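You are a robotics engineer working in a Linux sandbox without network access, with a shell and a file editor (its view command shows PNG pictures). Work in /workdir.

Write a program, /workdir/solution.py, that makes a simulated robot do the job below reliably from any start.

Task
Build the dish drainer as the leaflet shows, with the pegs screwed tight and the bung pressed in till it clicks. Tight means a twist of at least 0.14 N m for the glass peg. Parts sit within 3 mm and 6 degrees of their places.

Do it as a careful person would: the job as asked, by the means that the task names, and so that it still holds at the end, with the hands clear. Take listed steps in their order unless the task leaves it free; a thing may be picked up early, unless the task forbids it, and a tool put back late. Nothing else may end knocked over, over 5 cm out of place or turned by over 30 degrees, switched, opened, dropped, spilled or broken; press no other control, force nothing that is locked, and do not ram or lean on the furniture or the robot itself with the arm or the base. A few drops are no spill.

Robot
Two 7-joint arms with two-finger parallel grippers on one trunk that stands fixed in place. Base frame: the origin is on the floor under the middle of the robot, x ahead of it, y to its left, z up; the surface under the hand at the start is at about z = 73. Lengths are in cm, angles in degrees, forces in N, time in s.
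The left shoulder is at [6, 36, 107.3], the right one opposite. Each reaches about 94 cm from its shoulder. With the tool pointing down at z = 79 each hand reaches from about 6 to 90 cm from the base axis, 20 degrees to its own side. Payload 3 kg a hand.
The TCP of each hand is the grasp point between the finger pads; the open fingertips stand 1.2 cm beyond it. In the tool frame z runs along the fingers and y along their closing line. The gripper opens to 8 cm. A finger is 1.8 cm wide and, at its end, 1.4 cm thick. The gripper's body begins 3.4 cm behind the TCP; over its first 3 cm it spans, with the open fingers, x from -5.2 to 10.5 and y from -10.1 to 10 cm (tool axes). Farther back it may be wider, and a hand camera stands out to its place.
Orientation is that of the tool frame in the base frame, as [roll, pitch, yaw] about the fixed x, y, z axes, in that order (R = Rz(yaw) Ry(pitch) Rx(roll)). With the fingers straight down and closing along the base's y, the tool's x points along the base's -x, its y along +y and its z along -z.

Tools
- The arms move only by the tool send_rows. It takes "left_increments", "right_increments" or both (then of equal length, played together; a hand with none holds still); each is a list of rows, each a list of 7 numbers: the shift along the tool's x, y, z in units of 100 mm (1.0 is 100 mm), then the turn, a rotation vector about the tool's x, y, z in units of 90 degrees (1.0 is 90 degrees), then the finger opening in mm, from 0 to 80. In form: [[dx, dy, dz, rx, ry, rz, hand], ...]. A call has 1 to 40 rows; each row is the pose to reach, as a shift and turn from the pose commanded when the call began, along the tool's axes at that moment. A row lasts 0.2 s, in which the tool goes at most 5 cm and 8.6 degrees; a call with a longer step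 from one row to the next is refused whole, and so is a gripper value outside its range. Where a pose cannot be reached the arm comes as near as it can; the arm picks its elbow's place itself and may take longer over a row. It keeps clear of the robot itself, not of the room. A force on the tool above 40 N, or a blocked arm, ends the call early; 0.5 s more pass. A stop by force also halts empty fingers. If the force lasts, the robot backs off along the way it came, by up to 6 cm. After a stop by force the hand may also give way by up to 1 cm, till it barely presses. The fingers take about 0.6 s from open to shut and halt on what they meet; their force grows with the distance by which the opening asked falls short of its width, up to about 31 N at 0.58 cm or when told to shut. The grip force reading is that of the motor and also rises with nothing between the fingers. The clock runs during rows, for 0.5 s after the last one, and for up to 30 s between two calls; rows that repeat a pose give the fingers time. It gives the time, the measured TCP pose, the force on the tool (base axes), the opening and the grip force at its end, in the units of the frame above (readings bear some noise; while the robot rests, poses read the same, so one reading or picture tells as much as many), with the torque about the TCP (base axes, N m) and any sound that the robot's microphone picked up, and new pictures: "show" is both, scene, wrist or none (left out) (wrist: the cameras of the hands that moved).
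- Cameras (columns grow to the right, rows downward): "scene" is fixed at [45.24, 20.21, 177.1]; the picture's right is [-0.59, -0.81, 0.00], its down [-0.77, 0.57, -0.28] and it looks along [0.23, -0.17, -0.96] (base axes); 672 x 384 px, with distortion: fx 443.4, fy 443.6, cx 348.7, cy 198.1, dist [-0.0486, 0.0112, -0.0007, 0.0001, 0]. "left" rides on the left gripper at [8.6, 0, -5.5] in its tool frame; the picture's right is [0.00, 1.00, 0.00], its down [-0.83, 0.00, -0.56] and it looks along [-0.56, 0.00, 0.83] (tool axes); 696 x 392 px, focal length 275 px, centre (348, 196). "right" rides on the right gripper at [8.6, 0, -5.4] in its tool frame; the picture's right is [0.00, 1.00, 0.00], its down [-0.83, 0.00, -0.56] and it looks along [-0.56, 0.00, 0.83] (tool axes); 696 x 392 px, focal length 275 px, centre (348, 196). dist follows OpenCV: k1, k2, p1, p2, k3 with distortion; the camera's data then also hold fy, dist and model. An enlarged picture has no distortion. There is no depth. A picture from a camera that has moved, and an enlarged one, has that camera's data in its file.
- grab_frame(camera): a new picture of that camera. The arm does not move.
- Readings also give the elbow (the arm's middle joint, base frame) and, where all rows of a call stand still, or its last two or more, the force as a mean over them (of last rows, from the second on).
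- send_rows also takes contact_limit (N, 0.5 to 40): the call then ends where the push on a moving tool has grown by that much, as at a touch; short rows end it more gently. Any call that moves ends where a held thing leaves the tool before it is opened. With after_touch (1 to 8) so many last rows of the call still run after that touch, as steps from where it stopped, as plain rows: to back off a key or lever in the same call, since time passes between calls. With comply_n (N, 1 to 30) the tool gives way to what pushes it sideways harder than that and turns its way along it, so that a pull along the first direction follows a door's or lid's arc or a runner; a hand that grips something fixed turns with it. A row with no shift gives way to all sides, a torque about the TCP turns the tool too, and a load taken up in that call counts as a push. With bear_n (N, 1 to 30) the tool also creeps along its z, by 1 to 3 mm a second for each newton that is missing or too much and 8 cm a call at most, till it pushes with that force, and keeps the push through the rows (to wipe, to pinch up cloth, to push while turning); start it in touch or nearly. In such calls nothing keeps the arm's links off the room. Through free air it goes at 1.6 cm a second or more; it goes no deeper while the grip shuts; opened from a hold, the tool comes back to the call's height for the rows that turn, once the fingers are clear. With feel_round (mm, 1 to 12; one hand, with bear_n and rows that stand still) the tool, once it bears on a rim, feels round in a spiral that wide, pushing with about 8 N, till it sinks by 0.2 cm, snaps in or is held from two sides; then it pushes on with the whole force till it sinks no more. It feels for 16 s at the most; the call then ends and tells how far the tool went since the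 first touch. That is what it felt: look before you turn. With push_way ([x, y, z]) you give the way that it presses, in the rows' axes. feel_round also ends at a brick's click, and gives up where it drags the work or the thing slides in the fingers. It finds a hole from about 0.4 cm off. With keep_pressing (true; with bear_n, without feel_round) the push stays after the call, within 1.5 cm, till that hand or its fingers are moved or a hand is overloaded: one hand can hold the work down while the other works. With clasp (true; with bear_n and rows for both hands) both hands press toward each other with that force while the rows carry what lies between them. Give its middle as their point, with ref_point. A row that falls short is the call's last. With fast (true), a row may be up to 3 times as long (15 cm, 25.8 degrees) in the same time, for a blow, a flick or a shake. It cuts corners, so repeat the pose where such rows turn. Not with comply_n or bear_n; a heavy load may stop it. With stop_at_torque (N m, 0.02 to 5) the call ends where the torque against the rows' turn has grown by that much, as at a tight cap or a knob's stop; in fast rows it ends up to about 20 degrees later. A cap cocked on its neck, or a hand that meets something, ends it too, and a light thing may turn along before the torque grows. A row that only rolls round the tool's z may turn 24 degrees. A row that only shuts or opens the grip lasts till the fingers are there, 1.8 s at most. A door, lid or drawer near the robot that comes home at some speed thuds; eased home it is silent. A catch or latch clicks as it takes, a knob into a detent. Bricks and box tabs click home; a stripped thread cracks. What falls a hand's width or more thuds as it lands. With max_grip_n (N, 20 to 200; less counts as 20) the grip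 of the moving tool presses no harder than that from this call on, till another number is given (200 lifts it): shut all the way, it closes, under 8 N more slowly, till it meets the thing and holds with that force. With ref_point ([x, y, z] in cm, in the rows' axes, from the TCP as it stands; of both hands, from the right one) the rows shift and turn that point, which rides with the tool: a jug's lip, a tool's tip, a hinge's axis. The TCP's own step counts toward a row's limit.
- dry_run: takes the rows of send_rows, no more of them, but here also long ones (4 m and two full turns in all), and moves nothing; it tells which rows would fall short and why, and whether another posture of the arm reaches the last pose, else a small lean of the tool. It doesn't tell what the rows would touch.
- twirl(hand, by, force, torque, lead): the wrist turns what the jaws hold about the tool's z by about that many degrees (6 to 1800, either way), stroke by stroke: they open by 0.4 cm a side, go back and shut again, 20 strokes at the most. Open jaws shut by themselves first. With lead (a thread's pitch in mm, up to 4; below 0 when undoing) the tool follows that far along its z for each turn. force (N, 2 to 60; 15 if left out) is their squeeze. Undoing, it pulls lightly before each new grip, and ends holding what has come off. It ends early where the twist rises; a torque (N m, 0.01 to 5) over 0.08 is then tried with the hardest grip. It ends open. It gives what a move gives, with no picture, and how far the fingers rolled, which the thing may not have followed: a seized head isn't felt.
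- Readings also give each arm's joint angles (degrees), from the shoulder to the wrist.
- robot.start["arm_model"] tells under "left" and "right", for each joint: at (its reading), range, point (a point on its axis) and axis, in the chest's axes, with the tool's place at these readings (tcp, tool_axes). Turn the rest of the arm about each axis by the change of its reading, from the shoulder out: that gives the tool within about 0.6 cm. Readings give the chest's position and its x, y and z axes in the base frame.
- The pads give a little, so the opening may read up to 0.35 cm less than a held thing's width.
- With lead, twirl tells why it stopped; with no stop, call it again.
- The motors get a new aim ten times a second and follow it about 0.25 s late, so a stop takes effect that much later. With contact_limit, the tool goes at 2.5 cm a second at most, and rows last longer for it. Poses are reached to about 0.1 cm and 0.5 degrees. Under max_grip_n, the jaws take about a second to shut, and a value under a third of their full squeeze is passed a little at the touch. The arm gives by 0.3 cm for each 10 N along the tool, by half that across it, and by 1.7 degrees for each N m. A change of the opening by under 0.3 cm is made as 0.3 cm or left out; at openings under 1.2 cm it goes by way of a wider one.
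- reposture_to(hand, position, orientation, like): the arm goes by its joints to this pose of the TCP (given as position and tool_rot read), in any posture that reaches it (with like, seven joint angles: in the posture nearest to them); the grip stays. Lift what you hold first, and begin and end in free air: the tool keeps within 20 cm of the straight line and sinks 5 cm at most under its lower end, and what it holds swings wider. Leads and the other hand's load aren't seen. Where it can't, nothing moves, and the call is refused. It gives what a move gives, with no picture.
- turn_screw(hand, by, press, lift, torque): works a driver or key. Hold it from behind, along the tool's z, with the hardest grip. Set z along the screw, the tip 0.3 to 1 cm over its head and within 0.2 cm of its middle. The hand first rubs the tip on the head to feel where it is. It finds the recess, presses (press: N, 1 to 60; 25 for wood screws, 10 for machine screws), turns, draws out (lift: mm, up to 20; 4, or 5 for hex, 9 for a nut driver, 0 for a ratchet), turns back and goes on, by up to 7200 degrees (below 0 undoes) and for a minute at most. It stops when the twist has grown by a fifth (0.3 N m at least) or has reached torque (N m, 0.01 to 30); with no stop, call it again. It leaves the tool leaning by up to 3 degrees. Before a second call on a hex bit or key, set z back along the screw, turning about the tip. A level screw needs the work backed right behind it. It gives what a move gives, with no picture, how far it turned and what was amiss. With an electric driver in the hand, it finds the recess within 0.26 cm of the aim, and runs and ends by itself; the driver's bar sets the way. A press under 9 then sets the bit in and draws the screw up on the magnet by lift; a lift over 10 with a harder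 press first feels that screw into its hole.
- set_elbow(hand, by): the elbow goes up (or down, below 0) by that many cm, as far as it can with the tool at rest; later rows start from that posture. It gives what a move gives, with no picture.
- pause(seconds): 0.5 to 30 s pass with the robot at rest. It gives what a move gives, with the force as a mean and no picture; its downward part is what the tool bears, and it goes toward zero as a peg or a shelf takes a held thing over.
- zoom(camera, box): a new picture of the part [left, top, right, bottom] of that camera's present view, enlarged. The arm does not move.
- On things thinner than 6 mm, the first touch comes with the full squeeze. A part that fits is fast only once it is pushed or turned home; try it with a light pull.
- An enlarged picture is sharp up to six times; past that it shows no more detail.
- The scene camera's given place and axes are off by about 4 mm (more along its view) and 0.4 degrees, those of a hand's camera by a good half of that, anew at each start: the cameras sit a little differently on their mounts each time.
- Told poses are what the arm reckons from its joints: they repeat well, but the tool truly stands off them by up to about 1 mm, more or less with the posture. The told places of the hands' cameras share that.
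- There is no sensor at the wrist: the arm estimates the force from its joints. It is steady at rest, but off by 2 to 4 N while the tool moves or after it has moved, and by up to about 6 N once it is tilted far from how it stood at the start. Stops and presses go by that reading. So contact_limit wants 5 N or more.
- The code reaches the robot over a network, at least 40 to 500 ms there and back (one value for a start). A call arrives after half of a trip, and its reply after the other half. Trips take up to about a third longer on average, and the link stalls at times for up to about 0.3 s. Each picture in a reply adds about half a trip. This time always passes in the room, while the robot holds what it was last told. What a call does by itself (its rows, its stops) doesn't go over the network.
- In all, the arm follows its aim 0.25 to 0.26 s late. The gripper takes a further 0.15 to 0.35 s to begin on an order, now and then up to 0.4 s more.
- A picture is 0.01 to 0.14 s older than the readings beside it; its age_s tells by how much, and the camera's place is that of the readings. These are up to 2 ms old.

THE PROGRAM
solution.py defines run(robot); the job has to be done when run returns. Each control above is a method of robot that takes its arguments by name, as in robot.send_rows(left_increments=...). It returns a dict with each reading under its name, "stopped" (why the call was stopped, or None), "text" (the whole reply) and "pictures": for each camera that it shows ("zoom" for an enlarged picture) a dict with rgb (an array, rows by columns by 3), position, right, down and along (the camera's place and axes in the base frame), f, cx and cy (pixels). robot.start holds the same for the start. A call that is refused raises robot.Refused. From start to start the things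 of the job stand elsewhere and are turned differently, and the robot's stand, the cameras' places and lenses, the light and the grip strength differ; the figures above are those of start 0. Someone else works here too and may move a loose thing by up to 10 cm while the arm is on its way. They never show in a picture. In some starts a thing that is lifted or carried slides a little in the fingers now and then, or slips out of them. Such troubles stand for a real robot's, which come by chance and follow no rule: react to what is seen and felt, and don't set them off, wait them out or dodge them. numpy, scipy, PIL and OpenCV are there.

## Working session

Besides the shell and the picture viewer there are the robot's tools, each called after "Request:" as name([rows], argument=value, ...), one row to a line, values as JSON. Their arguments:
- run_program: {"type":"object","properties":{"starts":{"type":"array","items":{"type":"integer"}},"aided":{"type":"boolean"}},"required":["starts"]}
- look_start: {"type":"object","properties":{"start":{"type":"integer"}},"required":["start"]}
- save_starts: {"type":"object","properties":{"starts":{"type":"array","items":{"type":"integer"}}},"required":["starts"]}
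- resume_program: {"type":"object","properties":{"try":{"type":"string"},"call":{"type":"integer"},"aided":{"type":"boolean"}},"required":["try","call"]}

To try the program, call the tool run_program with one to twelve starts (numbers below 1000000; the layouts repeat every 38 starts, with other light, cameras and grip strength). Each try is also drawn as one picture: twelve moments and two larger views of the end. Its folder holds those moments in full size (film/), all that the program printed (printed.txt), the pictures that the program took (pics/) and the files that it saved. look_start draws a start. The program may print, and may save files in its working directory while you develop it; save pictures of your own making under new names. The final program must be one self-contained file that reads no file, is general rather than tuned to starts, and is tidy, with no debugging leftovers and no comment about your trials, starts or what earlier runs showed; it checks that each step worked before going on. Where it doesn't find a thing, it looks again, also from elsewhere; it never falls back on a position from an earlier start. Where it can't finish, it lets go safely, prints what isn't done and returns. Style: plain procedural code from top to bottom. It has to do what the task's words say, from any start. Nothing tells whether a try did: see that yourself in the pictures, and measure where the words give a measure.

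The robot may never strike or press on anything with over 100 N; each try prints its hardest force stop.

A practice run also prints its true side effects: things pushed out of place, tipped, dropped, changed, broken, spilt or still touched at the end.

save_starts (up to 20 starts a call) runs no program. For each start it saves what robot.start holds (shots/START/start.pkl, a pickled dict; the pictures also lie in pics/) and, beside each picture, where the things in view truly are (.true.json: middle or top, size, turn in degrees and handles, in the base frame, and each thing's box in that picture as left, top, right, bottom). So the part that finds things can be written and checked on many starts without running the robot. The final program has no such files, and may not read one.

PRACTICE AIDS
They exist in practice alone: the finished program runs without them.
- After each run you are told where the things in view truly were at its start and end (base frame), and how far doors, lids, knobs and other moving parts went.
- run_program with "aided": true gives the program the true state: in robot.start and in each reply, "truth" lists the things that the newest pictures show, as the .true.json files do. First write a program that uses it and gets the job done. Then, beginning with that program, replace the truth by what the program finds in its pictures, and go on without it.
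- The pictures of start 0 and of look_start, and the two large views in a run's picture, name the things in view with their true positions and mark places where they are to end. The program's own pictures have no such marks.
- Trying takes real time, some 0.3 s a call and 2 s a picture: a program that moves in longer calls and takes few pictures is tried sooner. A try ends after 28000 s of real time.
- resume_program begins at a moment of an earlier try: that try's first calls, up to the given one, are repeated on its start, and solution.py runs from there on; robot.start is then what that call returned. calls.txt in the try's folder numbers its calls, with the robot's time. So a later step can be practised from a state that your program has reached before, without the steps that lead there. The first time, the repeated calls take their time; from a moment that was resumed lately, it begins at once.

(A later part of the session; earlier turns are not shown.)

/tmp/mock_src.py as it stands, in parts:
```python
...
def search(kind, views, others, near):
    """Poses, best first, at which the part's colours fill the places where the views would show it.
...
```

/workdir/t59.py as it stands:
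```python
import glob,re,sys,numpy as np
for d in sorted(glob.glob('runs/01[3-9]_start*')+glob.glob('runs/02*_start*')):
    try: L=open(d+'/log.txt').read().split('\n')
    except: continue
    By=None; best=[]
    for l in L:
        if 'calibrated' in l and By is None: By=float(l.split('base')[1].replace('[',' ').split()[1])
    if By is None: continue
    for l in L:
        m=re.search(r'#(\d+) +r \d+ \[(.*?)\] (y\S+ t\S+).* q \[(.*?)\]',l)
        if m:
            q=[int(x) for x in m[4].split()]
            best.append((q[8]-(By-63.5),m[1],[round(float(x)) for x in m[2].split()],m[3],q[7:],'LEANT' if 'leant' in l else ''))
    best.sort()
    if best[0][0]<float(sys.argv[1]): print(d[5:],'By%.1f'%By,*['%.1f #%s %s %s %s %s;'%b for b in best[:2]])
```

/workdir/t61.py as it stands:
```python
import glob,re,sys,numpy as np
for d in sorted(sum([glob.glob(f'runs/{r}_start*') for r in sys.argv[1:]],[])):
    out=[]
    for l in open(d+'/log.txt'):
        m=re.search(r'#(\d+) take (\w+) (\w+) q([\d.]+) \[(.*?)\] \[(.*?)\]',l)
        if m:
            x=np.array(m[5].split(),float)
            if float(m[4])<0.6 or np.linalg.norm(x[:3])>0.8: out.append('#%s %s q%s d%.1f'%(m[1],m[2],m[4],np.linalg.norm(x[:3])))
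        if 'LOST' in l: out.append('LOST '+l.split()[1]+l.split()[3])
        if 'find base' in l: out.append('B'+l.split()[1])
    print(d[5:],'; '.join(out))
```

Request:
run_program(starts=[152,154,155,156,157,160,161,164,166,167,174,177])

```text
start 152: the program ran to its end; ended at 1021 s after 338 calls; force stops 0; side effects: none; picture: runs/021_start152/film.png
truly, at the start (base frame, cm): beech rail middle [72.5, -22.7, 75.0], turned 0.0 degrees; beech rail middle [80.1, -30.2, 75.0], turned 5.0 degrees; plate hoop middle [79.5, 32.9, 78.8], turned -90.0 degrees; plate hoop middle [79.5, 29.7, 78.8], turned -90.0 degrees; plate hoop middle [79.5, 26.5, 78.8], turned -90.0 degrees; plate hoop middle [79.5, 23.3, 78.8], turned -90.0 degrees; plate hoop middle [79.5, 20.1, 78.8], turned -90.0 degrees; cutlery holder middle [61.3, 32.1, 78.5], turned -29.0 degrees; cutlery divider middle [64.2, 21.3, 79.2], turned -90.0 degrees; glass peg middle [61.0, -35.0, 78.3], turned 90.0 degrees; glass peg middle [66.8, -35.0, 78.3], turned 90.0 degrees; glass peg middle [72.6, -35.0, 78.3], turned 90.0 degrees; glass peg middle [78.4, -35.0, 78.3], turned 90.0 degrees; drain bung middle [75.4, -38.7, 75.1], turned 101.0 degrees; bottle pump middle [60.1, 72.0, 79.6], turned 0.0 degrees; palm brush middle [68.0, 72.5, 77.4], turned 90.0 degrees
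truly, at the end (base frame, cm): beech rail middle [76.5, 2.3, 76.6], turned 90.0 degrees; beech rail middle [65.5, 2.2, 76.6], turned 90.0 degrees; plate hoop middle [71.0, -4.1, 80.6], turned -90.0 degrees; plate hoop middle [70.9, -0.9, 80.6], turned -90.0 degrees; plate hoop middle [71.0, 2.3, 80.6], turned -90.0 degrees; plate hoop middle [70.9, 5.5, 80.6], turned -90.0 degrees; plate hoop middle [70.9, 8.7, 80.6], turned -90.0 degrees; cutlery holder middle [73.7, -13.2, 79.1], turned -90.0 degrees; cutlery divider middle [73.7, -13.2, 80.2], turned -89.0 degrees; glass peg middle [76.4, 12.6, 81.9], turned 129.0 degrees; glass peg middle [76.5, -8.0, 81.9], turned 91.0 degrees; glass peg middle [65.5, -8.0, 81.9], turned 108.0 degrees; glass peg middle [65.4, 12.6, 81.9], turned 109.0 degrees; drain bung middle [65.2, -13.4, 75.9], turned 44.0 degrees; bottle pump middle [60.1, 72.0, 79.6], turned 0.0 degrees; palm brush middle [68.0, 72.5, 77.4], turned 90.0 degrees
The dish drainer is built.

start 154: the program ran to its end; ended at 1171 s after 408 calls; force stops 0; side effects: none; picture: runs/021_start154/film.png
truly, at the start (base frame, cm): beech rail middle [77.5, -17.7, 75.0], turned 0.0 degrees; beech rail middle [77.5, -23.5, 75.0], turned 0.0 degrees; plate hoop middle [84.5, 37.9, 78.8], turned -90.0 degrees; plate hoop middle [84.5, 34.7, 78.8], turned -90.0 degrees; plate hoop middle [84.5, 31.5, 78.8], turned -90.0 degrees; plate hoop middle [84.5, 28.3, 78.8], turned -90.0 degrees; plate hoop middle [84.5, 25.1, 78.8], turned -90.0 degrees; cutlery holder middle [70.2, 38.6, 78.5], turned 152.0 degrees; cutlery divider middle [69.2, 26.3, 79.2], turned -90.0 degrees; glass peg middle [66.0, -30.0, 78.3], turned 90.0 degrees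; glass peg middle [71.8, -30.0, 78.3], turned 90.0 degrees; glass peg middle [77.6, -30.0, 78.3], turned 90.0 degrees; glass peg middle [83.4, -30.0, 78.3], turned 90.0 degrees; drain bung middle [92.0, -30.6, 75.1], turned -76.0 degrees; drainer base middle [76.5, 3.5, 76.2], turned -90.0 degrees; grey parts board middle [77.5, 3.5, 74.8], turned -90.0 degrees
truly, at the end (base frame, cm): beech rail middle [77.9, 7.0, 76.6], turned 90.0 degrees; beech rail middle [67.0, 6.9, 76.6], turned 90.0 degrees; plate hoop middle [72.5, 0.6, 80.6], turned -90.0 degrees; plate hoop middle [72.4, 3.8, 80.6], turned -90.0 degrees; plate hoop middle [72.4, 10.1, 80.6], turned -90.0 degrees; plate hoop middle [72.4, 7.0, 80.6], turned -90.0 degrees; plate hoop middle [72.4, 13.4, 80.6], turned -90.0 degrees; cutlery holder middle [75.3, -8.6, 79.1], turned 90.0 degrees; cutlery divider middle [75.4, -8.7, 80.2], turned 90.0 degrees; glass peg middle [77.9, 17.2, 81.9], turned 134.0 degrees; glass peg middle [67.0, -3.4, 81.9], turned -16.0 degrees; glass peg middle [78.0, -3.4, 81.9], turned 92.0 degrees; glass peg middle [66.9, 17.2, 81.9], turned 122.0 degrees; drain bung middle [66.7, -8.8, 75.9], turned 61.0 degrees; bottle pump middle [65.1, 77.0, 79.6], turned 0.0 degrees; palm brush middle [73.0, 77.5, 77.4], turned 90.0 degrees
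The dish drainer is built.

start 155: the program ran to its end; ended at 1009 s after 371 calls; force stops 0; side effects: none; picture: runs/021_start155/film.png
truly, at the start (base frame, cm): beech rail middle [67.5, -12.7, 75.0], turned 0.0 degrees; beech rail middle [67.5, -18.5, 75.0], turned 0.0 degrees; plate hoop middle [74.5, 42.9, 78.8], turned -90.0 degrees; plate hoop middle [74.5, 39.7, 78.8], turned -90.0 degrees; plate hoop middle [74.5, 36.5, 78.8], turned -90.0 degrees; plate hoop middle [74.5, 33.3, 78.8], turned -90.0 degrees; plate hoop middle [74.5, 30.1, 78.8], turned -90.0 degrees; cutlery holder middle [61.9, 41.6, 78.5], turned 1.0 degrees; cutlery divider middle [59.2, 31.3, 79.2], turned -90.0 degrees; glass peg middle [56.0, -25.0, 78.3], turned 90.0 degrees; glass peg middle [61.8, -25.0, 78.3], turned 90.0 degrees; glass peg middle [67.6, -25.0, 78.3], turned 90.0 degrees; glass peg middle [73.4, -25.0, 78.3], turned 90.0 degrees; drain bung middle [77.4, -23.6, 75.1], turned 1.0 degrees; drainer base middle [66.5, 8.5, 76.2], turned -90.0 degrees; grey parts board middle [67.5, 8.5, 74.8], turned -90.0 degrees
truly, at the end (base frame, cm): beech rail middle [71.2, 12.2, 76.6], turned -91.0 degrees; beech rail middle [60.2, 12.4, 76.6], turned 89.0 degrees; plate hoop middle [65.7, 12.3, 80.6], turned -91.0 degrees; plate hoop middle [65.6, 9.1, 80.6], turned -91.0 degrees; plate hoop middle [65.6, 5.9, 80.6], turned -91.0 degrees; plate hoop middle [65.8, 15.5, 80.6], turned -91.0 degrees; plate hoop middle [65.9, 18.7, 80.6], turned -91.0 degrees; cutlery holder middle [68.2, -3.2, 79.1], turned 89.0 degrees; cutlery divider middle [68.1, -3.3, 80.2], turned -91.0 degrees; glass peg middle [60.4, 22.7, 81.9], turned 125.0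 degrees; glass peg middle [71.4, 22.5, 81.9], turned 127.0 degrees; glass peg middle [60.0, 2.1, 81.9], turned 90.0 degrees; glass peg middle [71.0, 1.9, 81.9], turned 93.0 degrees; drain bung middle [59.6, -3.3, 75.9], turned -42.0 degrees
The dish drainer is built.

start 156: the program ran to its end; ended at 1212 s after 437 calls; force stops 0; side effects: none; picture: runs/021_start156/film.png
truly, at the start (base frame, cm): beech rail middle [67.5, -17.7, 75.0], turned 0.0 degrees; beech rail middle [80.8, -25.2, 75.0], turned 178.0 degrees; plate hoop middle [74.5, 37.9, 78.8], turned -90.0 degrees; plate hoop middle [74.5, 34.7, 78.8], turned -90.0 degrees; plate hoop middle [74.5, 31.5, 78.8], turned -90.0 degrees; plate hoop middle [74.5, 28.3, 78.8], turned -90.0 degrees; plate hoop middle [74.5, 25.1, 78.8], turned -90.0 degrees; cutlery holder middle [50.1, 42.1, 78.1], turned -43.0 degrees; cutlery divider middle [59.2, 26.3, 79.2], turned -90.0 degrees; glass peg middle [56.0, -30.0, 78.3], turned 90.0 degrees; glass peg middle [61.8, -30.0, 78.3], turned 90.0 degrees; glass peg middle [67.6, -30.0, 78.3], turned 90.0 degrees; glass peg middle [73.4, -30.0, 78.3], turned 90.0 degrees; drain bung middle [83.7, -35.8, 74.1], turned -137.0 degrees; drainer base middle [66.5, 3.5, 76.2], turned -90.0 degrees; grey parts board middle [67.5, 3.5, 74.8], turned -90.0 degrees
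truly, at the end (base frame, cm): beech rail middle [61.4, 7.6, 76.6], turned 89.0 degrees; beech rail middle [72.4, 7.4, 76.6], turned -91.0 degrees; plate hoop middle [66.8, 4.3, 80.6], turned -91.0 degrees; plate hoop middle [66.8, 1.2, 80.6], turned -91.0 degrees; plate hoop middle [66.9, 7.6, 80.6], turned -91.0 degrees; plate hoop middle [66.9, 10.7, 80.6], turned -91.0 degrees; plate hoop middle [67.0, 13.9, 80.6], turned -91.0 degrees; cutlery holder middle [69.4, -7.9, 79.1], turned 89.0 degrees; cutlery divider middle [69.4, -8.0, 80.2], turned -91.0 degrees; glass peg middle [61.5, 17.9, 81.9], turned 107.0 degrees; glass peg middle [72.5, 17.8, 81.9], turned 119.0 degrees; glass peg middle [72.3, -2.8, 81.9], turned 93.0 degrees; glass peg middle [61.3, -2.7, 81.9], turned 93.0 degrees; drain bung middle [60.9, -8.1, 75.9], turned 93.0 degrees
The dish drainer is built.

start 157: the program ran to its end; ended at 934 s after 307 calls; force stops 0; side effects: none; picture: runs/021_start157/film.png
truly, at the start (base frame, cm): beech rail middle [67.5, -27.7, 75.0], turned 0.0 degrees; beech rail middle [67.5, -33.5, 75.0], turned 0.0 degrees; plate hoop middle [74.5, 27.9, 78.8], turned -90.0 degrees; plate hoop middle [74.5, 24.7, 78.8], turned -90.0 degrees; plate hoop middle [74.5, 21.5, 78.8], turned -90.0 degrees; plate hoop middle [74.5, 18.3, 78.8], turned -90.0 degrees; plate hoop middle [74.5, 15.1, 78.8], turned -90.0 degrees; cutlery holder middle [62.4, 32.8, 78.3], turned 155.0 degrees; cutlery divider middle [59.2, 16.3, 79.2], turned -90.0 degrees; glass peg middle [56.0, -40.0, 78.3], turned 90.0 degrees; glass peg middle [61.8, -40.0, 78.3], turned 90.0 degrees; glass peg middle [67.6, -40.0, 78.3], turned 90.0 degrees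; glass peg middle [73.4, -40.0, 78.3], turned 90.0 degrees; drain bung middle [83.4, -39.9, 74.2], turned 109.0 degrees; drainer base middle [66.5, -6.5, 76.2], turned -90.0 degrees; grey parts board middle [67.5, -6.5, 74.8], turned -90.0 degrees
truly, at the end (base frame, cm): beech rail middle [71.9, -3.0, 76.6], turned 90.0 degrees; beech rail middle [60.9, -2.9, 76.6], turned 90.0 degrees; plate hoop middle [66.4, -9.3, 80.6], turned -90.0 degrees; plate hoop middle [66.4, -6.1, 80.6], turned -90.0 degrees; plate hoop middle [66.4, -2.9, 80.6], turned -90.0 degrees; plate hoop middle [66.4, 0.3, 80.6], turned -90.0 degrees; plate hoop middle [66.5, 3.5, 80.6], turned -90.0 degrees; cutlery holder middle [69.2, -18.4, 79.1], turned 90.0 degrees; cutlery divider middle [69.2, -18.4, 80.2], turned -90.0 degrees; glass peg middle [60.9, 7.4, 81.9], turned 123.0 degrees; glass peg middle [60.9, -13.2, 81.9], turned 82.0 degrees; glass peg middle [71.9, -13.2, 81.9], turned 92.0 degrees; glass peg middle [71.9, 7.4, 81.9], turned 105.0 degrees; drain bung middle [60.6, -18.6, 75.9], turned 49.0 degrees
The dish drainer is built.

start 160: the program ran to its end; ended at 1238 s after 387 calls; force stops 0; side effects: none; picture: runs/021_start160/film.png
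truly, at the start (base frame, cm): beech rail middle [67.5, -27.7, 75.0], turned 0.0 degrees; beech rail middle [57.6, -47.1, 74.1], turned -3.0 degrees; plate hoop middle [74.5, 27.9, 78.8], turned -90.0 degrees; plate hoop middle [74.5, 24.7, 78.8], turned -90.0 degrees; plate hoop middle [74.5, 21.5, 78.8], turned -90.0 degrees; plate hoop middle [74.5, 18.3, 78.8], turned -90.0 degrees; plate hoop middle [74.5, 15.1, 78.8], turned -90.0 degrees; cutlery holder middle [53.0, 26.7, 78.5], turned -156.0 degrees; cutlery divider middle [59.2, 16.3, 79.2], turned -90.0 degrees; glass peg middle [56.0, -40.0, 78.3], turned 90.0 degrees; glass peg middle [61.8, -40.0, 78.3], turned 90.0 degrees; glass peg middle [67.6, -40.0, 78.3], turned 90.0 degrees; glass peg middle [73.4, -40.0, 78.3], turned 90.0 degrees; drain bung middle [84.1, -46.6, 74.2], turned -144.0 degrees; grey parts board middle [67.5, -6.5, 74.8], turned -90.0 degrees; drainer base middle [66.5, -6.5, 76.2], turned -90.0 degrees
truly, at the end (base frame, cm): beech rail middle [71.5, -3.1, 76.6], turned 89.0 degrees; beech rail middle [60.5, -3.1, 76.6], turned -90.0 degrees; plate hoop middle [66.0, -9.4, 80.6], turned -90.0 degrees; plate hoop middle [66.0, -6.3, 80.6], turned -91.0 degrees; plate hoop middle [66.0, -3.0, 80.6], turned -90.0 degrees; plate hoop middle [66.1, 0.1, 80.6], turned -90.0 degrees; plate hoop middle [66.1, 3.3, 80.6], turned -90.0 degrees; cutlery holder middle [68.7, -18.5, 79.1], turned 90.0 degrees; cutlery divider middle [68.6, -18.5, 80.2], turned -90.0 degrees; glass peg middle [60.6, 7.3, 81.9], turned 129.0 degrees; glass peg middle [60.5, -13.3, 81.9], turned 111.0 degrees; glass peg middle [71.5, -13.4, 81.9], turned 91.0 degrees; glass peg middle [71.6, 7.2,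 81.9], turned 114.0 degrees; drain bung middle [60.1, -18.7, 75.9], turned 101.0 degrees
The dish drainer is built.

start 161: the program ran to its end; ended at 1216 s after 412 calls; force stops 0; side effects: none; picture: runs/021_start161/film.png
truly, at the start (base frame, cm): beech rail middle [77.5, -12.7, 75.0], turned 0.0 degrees; beech rail middle [77.5, -18.5, 75.0], turned 0.0 degrees; plate hoop middle [84.5, 42.9, 78.8], turned -90.0 degrees; plate hoop middle [84.5, 39.7, 78.8], turned -90.0 degrees; plate hoop middle [84.5, 36.5, 78.8], turned -90.0 degrees; plate hoop middle [84.5, 33.3, 78.8], turned -90.0 degrees; plate hoop middle [84.5, 30.1, 78.8], turned -90.0 degrees; cutlery holder middle [65.0, 45.5, 78.5], turned 10.0 degrees; cutlery divider middle [69.2, 31.3, 79.2], turned -90.0 degrees; glass peg middle [66.0, -25.0, 78.3], turned 90.0 degrees; glass peg middle [71.8, -25.0, 78.3], turned 90.0 degrees; glass peg middle [77.6, -25.0, 78.3], turned 90.0 degrees; glass peg middle [83.4, -25.0, 78.3], turned 90.0 degrees; drain bung middle [64.5, -29.1, 75.1], turned -125.0 degrees; drainer base middle [76.5, 8.5, 76.2], turned -90.0 degrees; grey parts board middle [77.5, 8.5, 74.8], turned -90.0 degrees
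truly, at the end (base frame, cm): beech rail middle [78.1, 9.9, 76.6], turned 85.0 degrees; beech rail middle [67.2, 10.8, 76.6], turned 85.0 degrees; plate hoop middle [73.2, 16.7, 80.6], turned -95.0 degrees; plate hoop middle [72.7, 10.3, 80.6], turned -95.0 degrees; plate hoop middle [72.9, 13.5, 80.6], turned -95.0 degrees; plate hoop middle [72.4, 7.1, 80.6], turned -95.0 degrees; plate hoop middle [72.1, 4.0, 80.6], turned -95.0 degrees; cutlery holder middle [74.1, -5.3, 79.1], turned 85.0 degrees; cutlery divider middle [74.2, -5.3, 80.2], turned -95.0 degrees; glass peg middle [79.0, 20.1, 81.9], turned 112.0 degrees; glass peg middle [66.3, 0.5, 81.9], turned 88.0 degrees; glass peg middle [77.2, -0.4, 81.9], turned 93.0 degrees; glass peg middle [68.1, 21.1, 81.9], turned 124.0 degrees; drain bung middle [65.5, -4.8, 76.0], turned 162.0 degrees; palm brush middle [73.0, 82.5, 77.4], turned 90.0 degrees
The dish drainer is built.

start 164: the program ran to its end; ended at 1116 s after 401 calls; force stops 0; side effects: none; picture: runs/021_start164/film.png
truly, at the start (base frame, cm): beech rail middle [77.5, -12.7, 75.0], turned 0.0 degrees; beech rail middle [87.7, -18.6, 75.0], turned 2.0 degrees; plate hoop middle [84.5, 42.9, 78.8], turned -90.0 degrees; plate hoop middle [84.5, 39.7, 78.8], turned -90.0 degrees; plate hoop middle [84.5, 36.5, 78.8], turned -90.0 degrees; plate hoop middle [84.5, 33.3, 78.8], turned -90.0 degrees; plate hoop middle [84.5, 30.1, 78.8], turned -90.0 degrees; cutlery holder middle [71.3, 42.2, 78.5], turned -108.0 degrees; cutlery divider middle [69.2, 31.3, 79.2], turned -90.0 degrees; glass peg middle [66.0, -25.0, 78.3], turned 90.0 degrees; glass peg middle [71.8, -25.0, 78.3], turned 90.0 degrees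; glass peg middle [77.6, -25.0, 78.3], turned 90.0 degrees; glass peg middle [83.4, -25.0, 78.3], turned 90.0 degrees; drain bung middle [90.8, -29.1, 75.1], turned -104.0 degrees; drainer base middle [76.5, 8.5, 76.2], turned -90.0 degrees; grey parts board middle [77.5, 8.5, 74.8], turned -90.0 degrees
truly, at the end (base frame, cm): beech rail middle [77.3, 12.3, 76.6], turned 89.0 degrees; beech rail middle [66.3, 12.4, 76.6], turned 89.0 degrees; plate hoop middle [71.7, 5.9, 80.6], turned -91.0 degrees; plate hoop middle [71.7, 9.2, 80.6], turned -91.0 degrees; plate hoop middle [71.8, 12.3, 80.6], turned -91.0 degrees; plate hoop middle [71.9, 18.7, 80.6], turned -91.0 degrees; plate hoop middle [71.9, 15.5, 80.6], turned -91.0 degrees; cutlery holder middle [74.4, -3.2, 79.1], turned -91.0 degrees; cutlery divider middle [74.3, -3.3, 80.2], turned -91.0 degrees; glass peg middle [77.5, 22.5, 81.9], turned 118.0 degrees; glass peg middle [66.1, 2.1, 81.9], turned 89.0 degrees; glass peg middle [66.5, 22.7, 81.9], turned 102.0 degrees; glass peg middle [77.1, 1.9, 81.9], turned 98.0 degrees; drain bung middle [65.8, -3.3, 75.9], turned 45.0 degrees; palm brush middle [73.0, 82.5, 77.4], turned 90.0 degrees
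The dish drainer is built.

start 166: the program ran to its end; ended at 1028 s after 362 calls; force stops 0; side effects: none; picture: runs/021_start166/film.png
truly, at the start (base frame, cm): beech rail middle [77.5, -22.7, 75.0], turned 0.0 degrees; beech rail middle [77.5, -28.5, 75.0], turned 0.0 degrees; plate hoop middle [84.5, 32.9, 78.8], turned -90.0 degrees; plate hoop middle [84.5, 29.7, 78.8], turned -90.0 degrees; plate hoop middle [84.5, 26.5, 78.8], turned -90.0 degrees; plate hoop middle [84.5, 23.3, 78.8], turned -90.0 degrees; plate hoop middle [84.5, 20.1, 78.8], turned -90.0 degrees; cutlery holder middle [63.2, 29.6, 78.5], turned -1.0 degrees; cutlery divider middle [69.2, 21.3, 79.2], turned -90.0 degrees; glass peg middle [66.0, -35.0, 78.3], turned 90.0 degrees; glass peg middle [71.8, -35.0, 78.3], turned 90.0 degrees; glass peg middle [77.6, -35.0, 78.3], turned 90.0 degrees; glass peg middle [83.4, -35.0, 78.3], turned 90.0 degrees; drain bung middle [91.9, -27.0, 75.1], turned 73.0 degrees; drainer base middle [76.5, -1.5, 76.2], turned -90.0 degrees; grey parts board middle [77.5, -1.5, 74.8], turned -90.0 degrees
truly, at the end (base frame, cm): beech rail middle [79.8, 1.8, 76.6], turned 90.0 degrees; beech rail middle [68.8, 1.8, 76.6], turned 90.0 degrees; plate hoop middle [74.4, -4.6, 80.6], turned -90.0 degrees; plate hoop middle [74.4, -1.4, 80.6], turned -89.0 degrees; plate hoop middle [74.3, 1.8, 80.6], turned -90.0 degrees; plate hoop middle [74.2, 5.0, 80.6], turned -90.0 degrees; plate hoop middle [74.3, 8.2, 80.6], turned -90.0 degrees; cutlery holder middle [77.3, -13.6, 79.1], turned 91.0 degrees; cutlery divider middle [77.4, -13.5, 80.2], turned 91.0 degrees; glass peg middle [79.7, 12.1, 81.9], turned 127.0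 degrees; glass peg middle [68.9, -8.6, 81.9], turned 92.0 degrees; glass peg middle [79.9, -8.5, 81.9], turned 82.0 degrees; glass peg middle [68.7, 12.0, 81.9], turned 101.0 degrees; drain bung middle [68.7, -14.0, 75.9], turned -172.0 degrees; palm brush middle [73.0, 72.5, 77.4], turned 90.0 degrees
The dish drainer is built.

start 167: the program ran to its end; ended at 1090 s after 383 calls; force stops 0; side effects: none; picture: runs/021_start167/film.png
truly, at the start (base frame, cm): beech rail middle [77.5, -27.7, 75.0], turned 0.0 degrees; beech rail middle [77.5, -33.5, 75.0], turned 0.0 degrees; plate hoop middle [84.5, 27.9, 78.8], turned -90.0 degrees; plate hoop middle [84.5, 24.7, 78.8], turned -90.0 degrees; plate hoop middle [84.5, 21.5, 78.8], turned -90.0 degrees; plate hoop middle [84.5, 18.3, 78.8], turned -90.0 degrees; plate hoop middle [84.5, 15.1, 78.8], turned -90.0 degrees; cutlery holder middle [61.1, 29.9, 78.3], turned -159.0 degrees; cutlery divider middle [69.2, 16.3, 79.2], turned -90.0 degrees; glass peg middle [66.0, -40.0, 78.3], turned 90.0 degrees; glass peg middle [71.8, -40.0, 78.3], turned 90.0 degrees; glass peg middle [77.6, -40.0, 78.3], turned 90.0 degrees; glass peg middle [83.4, -40.0, 78.3], turned 90.0 degrees; drain bung middle [78.0, -47.0, 74.2], turned 1.0 degrees; drainer base middle [76.5, -6.5, 76.2], turned -90.0 degrees; grey parts board middle [77.5, -6.5, 74.8], turned -90.0 degrees
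truly, at the end (base frame, cm): beech rail middle [79.3, -3.2, 76.6], turned 89.0 degrees; beech rail middle [68.3, -3.2, 76.6], turned 89.0 degrees; plate hoop middle [73.7, -9.6, 80.6], turned -90.0 degrees; plate hoop middle [73.7, -6.4, 80.6], turned -90.0 degrees; plate hoop middle [73.7, -3.2, 80.6], turned -91.0 degrees; plate hoop middle [73.7, 0.0, 80.6], turned -90.0 degrees; plate hoop middle [73.9, 3.2, 80.6], turned -90.0 degrees; cutlery holder middle [76.4, -18.7, 79.1], turned -90.0 degrees; cutlery divider middle [76.3, -18.7, 80.2], turned -90.0 degrees; glass peg middle [79.4, 7.0, 81.9], turned 132.0 degrees; glass peg middle [68.2, -13.5, 81.9], turned 91.0 degrees; glass peg middle [79.2, -13.6, 81.9], turned 80.0 degrees; glass peg middle [68.4, 7.1, 81.9], turned 109.0 degrees; drain bung middle [67.9, -18.9, 75.9], turned -9.0 degrees; bottle pump middle [65.1, 67.0, 79.6], turned 0.0 degrees; palm brush middle [73.0, 67.5, 77.4], turned 90.0 degrees
The dish drainer is built.

start 174: the program ran to its end; ended at 1450 s after 448 calls; force stops 0; side effects: none; picture: runs/021_start174/film.png
truly, at the start (base frame, cm): beech rail middle [62.9, -11.9, 75.0], turned -178.0 degrees; beech rail middle [73.1, -18.9, 75.0], turned -167.0 degrees; plate hoop middle [74.5, 42.9, 78.8], turned -90.0 degrees; plate hoop middle [74.5, 39.7, 78.8], turned -90.0 degrees; plate hoop middle [74.5, 36.5, 78.8], turned -90.0 degrees; plate hoop middle [74.5, 33.3, 78.8], turned -90.0 degrees; plate hoop middle [74.5, 30.1, 78.8], turned -90.0 degrees; cutlery holder middle [61.1, 40.8, 78.5], turned 44.0 degrees; cutlery divider middle [59.2, 31.3, 79.2], turned -90.0 degrees; glass peg middle [56.0, -25.0, 78.3], turned 90.0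 degrees; glass peg middle [61.8, -25.0, 78.3], turned 90.0 degrees; glass peg middle [67.6, -25.0, 78.3], turned 90.0 degrees; glass peg middle [73.4, -25.0, 78.3], turned 90.0 degrees; drain bung middle [79.2, -31.2, 74.2], turned 5.0 degrees; grey parts board middle [67.5, 8.5, 74.8], turned -90.0 degrees; drainer base middle [66.5, 8.5, 76.2], turned -90.0 degrees
truly, at the end (base frame, cm): beech rail middle [74.5, 11.7, 76.6], turned 96.0 degrees; beech rail middle [63.5, 10.7, 76.6], turned -84.0 degrees; plate hoop middle [68.7, 14.4, 80.6], turned -84.0 degrees; plate hoop middle [69.0, 11.2, 80.6], turned -84.0 degrees; plate hoop middle [69.6, 4.8, 80.6], turned -84.0 degrees; plate hoop middle [69.3, 8.0, 80.6], turned -84.0 degrees; plate hoop middle [68.3, 17.6, 80.6], turned -84.0 degrees; cutlery holder middle [73.2, -3.9, 79.1], turned -84.0 degrees; cutlery divider middle [73.2, -3.8, 80.2], turned -84.0 degrees; glass peg middle [73.5, 22.0, 81.9], turned 120.0 degrees; glass peg middle [62.5, 20.9, 81.9], turned 133.0 degrees; glass peg middle [64.5, 0.4, 81.9], turned -28.0 degrees; glass peg middle [75.5, 1.5, 81.9], turned 99.0 degrees; drain bung middle [64.8, -5.0, 75.9], turned -159.0 degrees
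The dish drainer is built.

start 177: the program ran to its end; ended at 1111 s after 427 calls; force stops 0; side effects: none; picture: runs/021_start177/film.png
truly, at the start (base frame, cm): beech rail middle [67.5, -12.7, 75.0], turned 0.0 degrees; beech rail middle [67.5, -18.5, 75.0], turned 0.0 degrees; plate hoop middle [74.5, 42.9, 78.8], turned -90.0 degrees; plate hoop middle [74.5, 39.7, 78.8], turned -90.0 degrees; plate hoop middle [74.5, 36.5, 78.8], turned -90.0 degrees; plate hoop middle [74.5, 33.3, 78.8], turned -90.0 degrees; plate hoop middle [74.5, 30.1, 78.8], turned -90.0 degrees; cutlery holder middle [61.7, 45.8, 78.5], turned 141.0 degrees; cutlery divider middle [59.2, 31.3, 79.2], turned -90.0 degrees; glass peg middle [56.0, -25.0, 78.3], turned 90.0 degrees; glass peg middle [61.8, -25.0, 78.3], turned 90.0 degrees; glass peg middle [67.6, -25.0, 78.3], turned 90.0 degrees; glass peg middle [73.4, -25.0, 78.3], turned 90.0 degrees; drain bung middle [69.3, -33.4, 74.1], turned 123.0 degrees; grey parts board middle [67.5, 8.5, 74.8], turned -90.0 degrees; drainer base middle [66.5, 8.5, 76.2], turned -90.0 degrees
truly, at the end (base frame, cm): beech rail middle [72.1, 12.5, 76.6], turned -90.0 degrees; beech rail middle [61.1, 12.4, 76.6], turned 90.0 degrees; plate hoop middle [66.7, 12.4, 80.6], turned -90.0 degrees; plate hoop middle [66.7, 9.2, 80.6], turned -90.0 degrees; plate hoop middle [66.7, 6.0, 80.6], turned -90.0 degrees; plate hoop middle [66.6, 15.6, 80.6], turned -90.0 degrees; plate hoop middle [66.6, 18.9, 80.6], turned -90.0 degrees; cutlery holder middle [69.4, -3.1, 79.1], turned 90.0 degrees; cutlery divider middle [69.4, -3.1, 80.2], turned -90.0 degrees; glass peg middle [72.1, 22.7, 81.9], turned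 131.0 degrees; glass peg middle [61.1, 22.7, 81.9], turned 115.0 degrees; glass peg middle [61.2, 2.1, 81.9], turned 92.0 degrees; glass peg middle [72.2, 2.1, 81.9], turned 91.0 degrees; drain bung middle [60.9, -3.3, 76.0], turned -125.0 degrees; bottle pump middle [55.0, 82.0, 79.6], turned 0.0 degrees; palm brush middle [63.0, 82.5, 77.4], turned 90.0 degrees
The dish drainer is built.
```

```bash
cd /workdir; python3 t59.py 17.5 | grep ^021; python3 t61.py 021; for d in runs/021_start*; do echo "$(basename $d) tight:$(grep -cE 'torque asked|too hard' $d/log.txt) $(grep -oE 'slip, at about [0-9.]+' $d/log.txt | tr '\n' ' ') snap:$(grep -c 'heard: snap' $d/log.txt) heard:$(grep -oE 'heard: [a-z]+' $d/log.txt | sort | uniq -c | tr '\n' ' ') bung: $(grep -E 'insert pushed|pressed home' $d/log.txt | tail -n +8 | sed -E 's/.*(pushed|home) short//' | tr '\n' ';')"; done
```

```text
021_start154 By3.5 17.0 #309 [86, -40, 90] y55 t15 [36, -43, 119] ; 19.0 #310 [86, -40, 90] y55 t15 [36, -41, 119] ;
021_start156 By3.5 16.0 #314 [81, -44, 83] y165 t0 [36, -44, 117] ; 17.0 #312 [81, -45, 84] y133 t1 [36, -43, 119] ;
021_start161 By8.5 16.0 #348 [63, -32, 87] y67 t0 [25, -39, 134] ; 16.0 #349 [63, -32, 87] y66 t0 [25, -39, 134] ;
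021_start164 By8.5 17.0 #317 [84, -36, 97] y41 t0 [36, -38, 120] ; 17.0 #318 [84, -38, 99] y55 t0 [36, -38, 119] ;
021_start174 By8.6 15.9 #308 [78, -33, 86] y54 t0 [34, -39, 124] ; 15.9 #309 [78, -33, 86] y53 t0 [34, -39, 124] ;
021_start177 By8.5 14.0 #310 [68, -36, 85] y67 t0 [29, -41, 130] ; 15.0 #308 [68, -35, 85] y53 t0 [29, -40, 130] ;
021_start152 B#3; LOST #97peg
021_start154 B#3; B#47; B#325; B#336
021_start155 B#3; LOST #258hoop
021_start156 B#3; LOST #49rail; B#350; B#362; LOST #385holder
021_start157 B#3
021_start160 B#3; B#329
021_start161 B#3; B#53; B#111; B#175; B#192
021_start164 B#3; B#52; B#111
021_start166 B#3; B#46; B#355
021_start167 B#3; B#45; B#298
021_start174 B#3; B#151; B#168; B#382
021_start177 B#3; B#354; LOST #381holder
021_start152 tight:4  snap:1 heard:      1 heard: snap  bung:  -0.00 1;
021_start154 tight:4  snap:1 heard:      1 heard: snap  bung:  0.63 0; -0.05 1;
021_start155 tight:4  snap:1 heard:      1 heard: snap  bung:  0.11 1;
021_start156 tight:4  snap:1 heard:      1 heard: snap  bung:  0.48 0; 0.08 1;
021_start157 tight:4  snap:1 heard:      1 heard: snap  bung:  0.40 0; 0.15 1;
021_start160 tight:4  snap:1 heard:      1 heard: snap  bung:  0.62 0; 0.09 1;
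021_start161 tight:4  snap:1 heard:      1 heard: snap  bung:  0.13 1;
021_start164 tight:4  snap:1 heard:      1 heard: snap  bung:  0.21 0; 0.10 1;
021_start166 tight:4  snap:1 heard:      1 heard: snap  bung:  0.05 0; 0.13 1;
021_start167 tight:4  snap:1 heard:      1 heard: snap  bung:  0.71 0; 0.71 0; 0.73 0; -0.10 1;
021_start174 tight:4  snap:1 heard:      1 heard: snap  bung:  0.22 0; -0.00 1;
021_start177 tight:4 slip, at about 0.21  snap:1 heard:      1 heard: snap       1 heard: thud  bung:  0.06 1;
```

```bash
cd /workdir; cat > t67.py <<'EOF'
"""where the base jumped"""
import re,sys,glob,numpy as np
for pat in sys.argv[1:]:
  for d in sorted(glob.glob(f'runs/{pat}*')):
    last=np.zeros(6); out=[]; step='start'
    for l in open(d+'/log.txt'):
        m=re.search(r'STEP (\d+) (\w+)',l)
        if m: step='after'+m[1]+m[2]
        m=re.search(r'#(\d+) base q([\d.]+) \[(.*?)\] \[(.*?)\]',l)
        if m and float(m[2])>.6:
            x=np.array(m[4].split(),float); dx=x-last; last=x
            if np.linalg.norm(dx[:2])>.7 or abs(dx[5])>1.5: out.append('#%s %s (%.1f,%.1f,%.0fdeg)'%(m[1],step,dx[0],dx[1],dx[5]))
    print(d[5:],'; '.join(out),'END (%.1f,%.1f)'%tuple(last[:2]))
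EOF
python3 t67.py 021 019 016
```

```text
021_start152  END (-0.6,0.3)
021_start154 #71 start (-4.2,-0.0,0deg) END (-4.1,-0.1)
021_start155  END (-0.9,0.3)
021_start156  END (0.3,0.5)
021_start157  END (-0.1,0.1)
021_start160  END (-0.5,0.0)
021_start161 #79 start (-4.3,0.1,0deg); #210 after3peg (0.5,-1.8,-6deg) END (-4.2,-1.6)
021_start164 #78 start (-4.3,-0.1,-0deg) END (-4.8,0.3)
021_start166 #70 start (-2.5,-0.1,-0deg) END (-2.2,-0.2)
021_start167 #53 start (-2.6,0.1,-0deg) END (-2.7,-0.2)
021_start174 #202 after4peg (3.0,-0.8,5deg) END (2.8,-0.8)
021_start177  END (0.2,0.4)
019_start20  END (-0.6,0.4)
019_start21 #70 start (-4.4,0.1,0deg) END (-4.5,0.1)
019_start22  END (-0.5,-0.2)
019_start23  END (-0.6,0.5)
019_start24  END (-0.6,0.2)
019_start25 #205 after4peg (0.5,0.3,-3deg) END (0.4,0.8)
019_start26  END (-0.2,0.1)
019_start27  END (-0.1,0.5)
019_start28  END (-0.1,0.1)
019_start29  END (-0.7,-0.2)
019_start30  END (0.1,0.1)
019_start31  END (-0.4,0.8)
016_start1  END (-0.8,-0.2)
016_start11  END (-0.3,0.3)
016_start13  END (-0.2,0.9)
016_start14 #55 start (-2.5,0.1,-0deg) END (-3.0,0.1)
016_start16  END (0.1,0.4)
016_start17  END (0.2,-0.5)
016_start18  END (-0.3,0.3)
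016_start19 #70 start (-4.5,0.1,0deg) END (-4.6,0.2)
016_start3  END (0.2,0.3)
016_start6  END (-0.2,-0.2)
016_start7  END (0.2,0.4)
016_start9 #69 start (-4.2,-0.1,0deg) END (-4.5,0.3)
```

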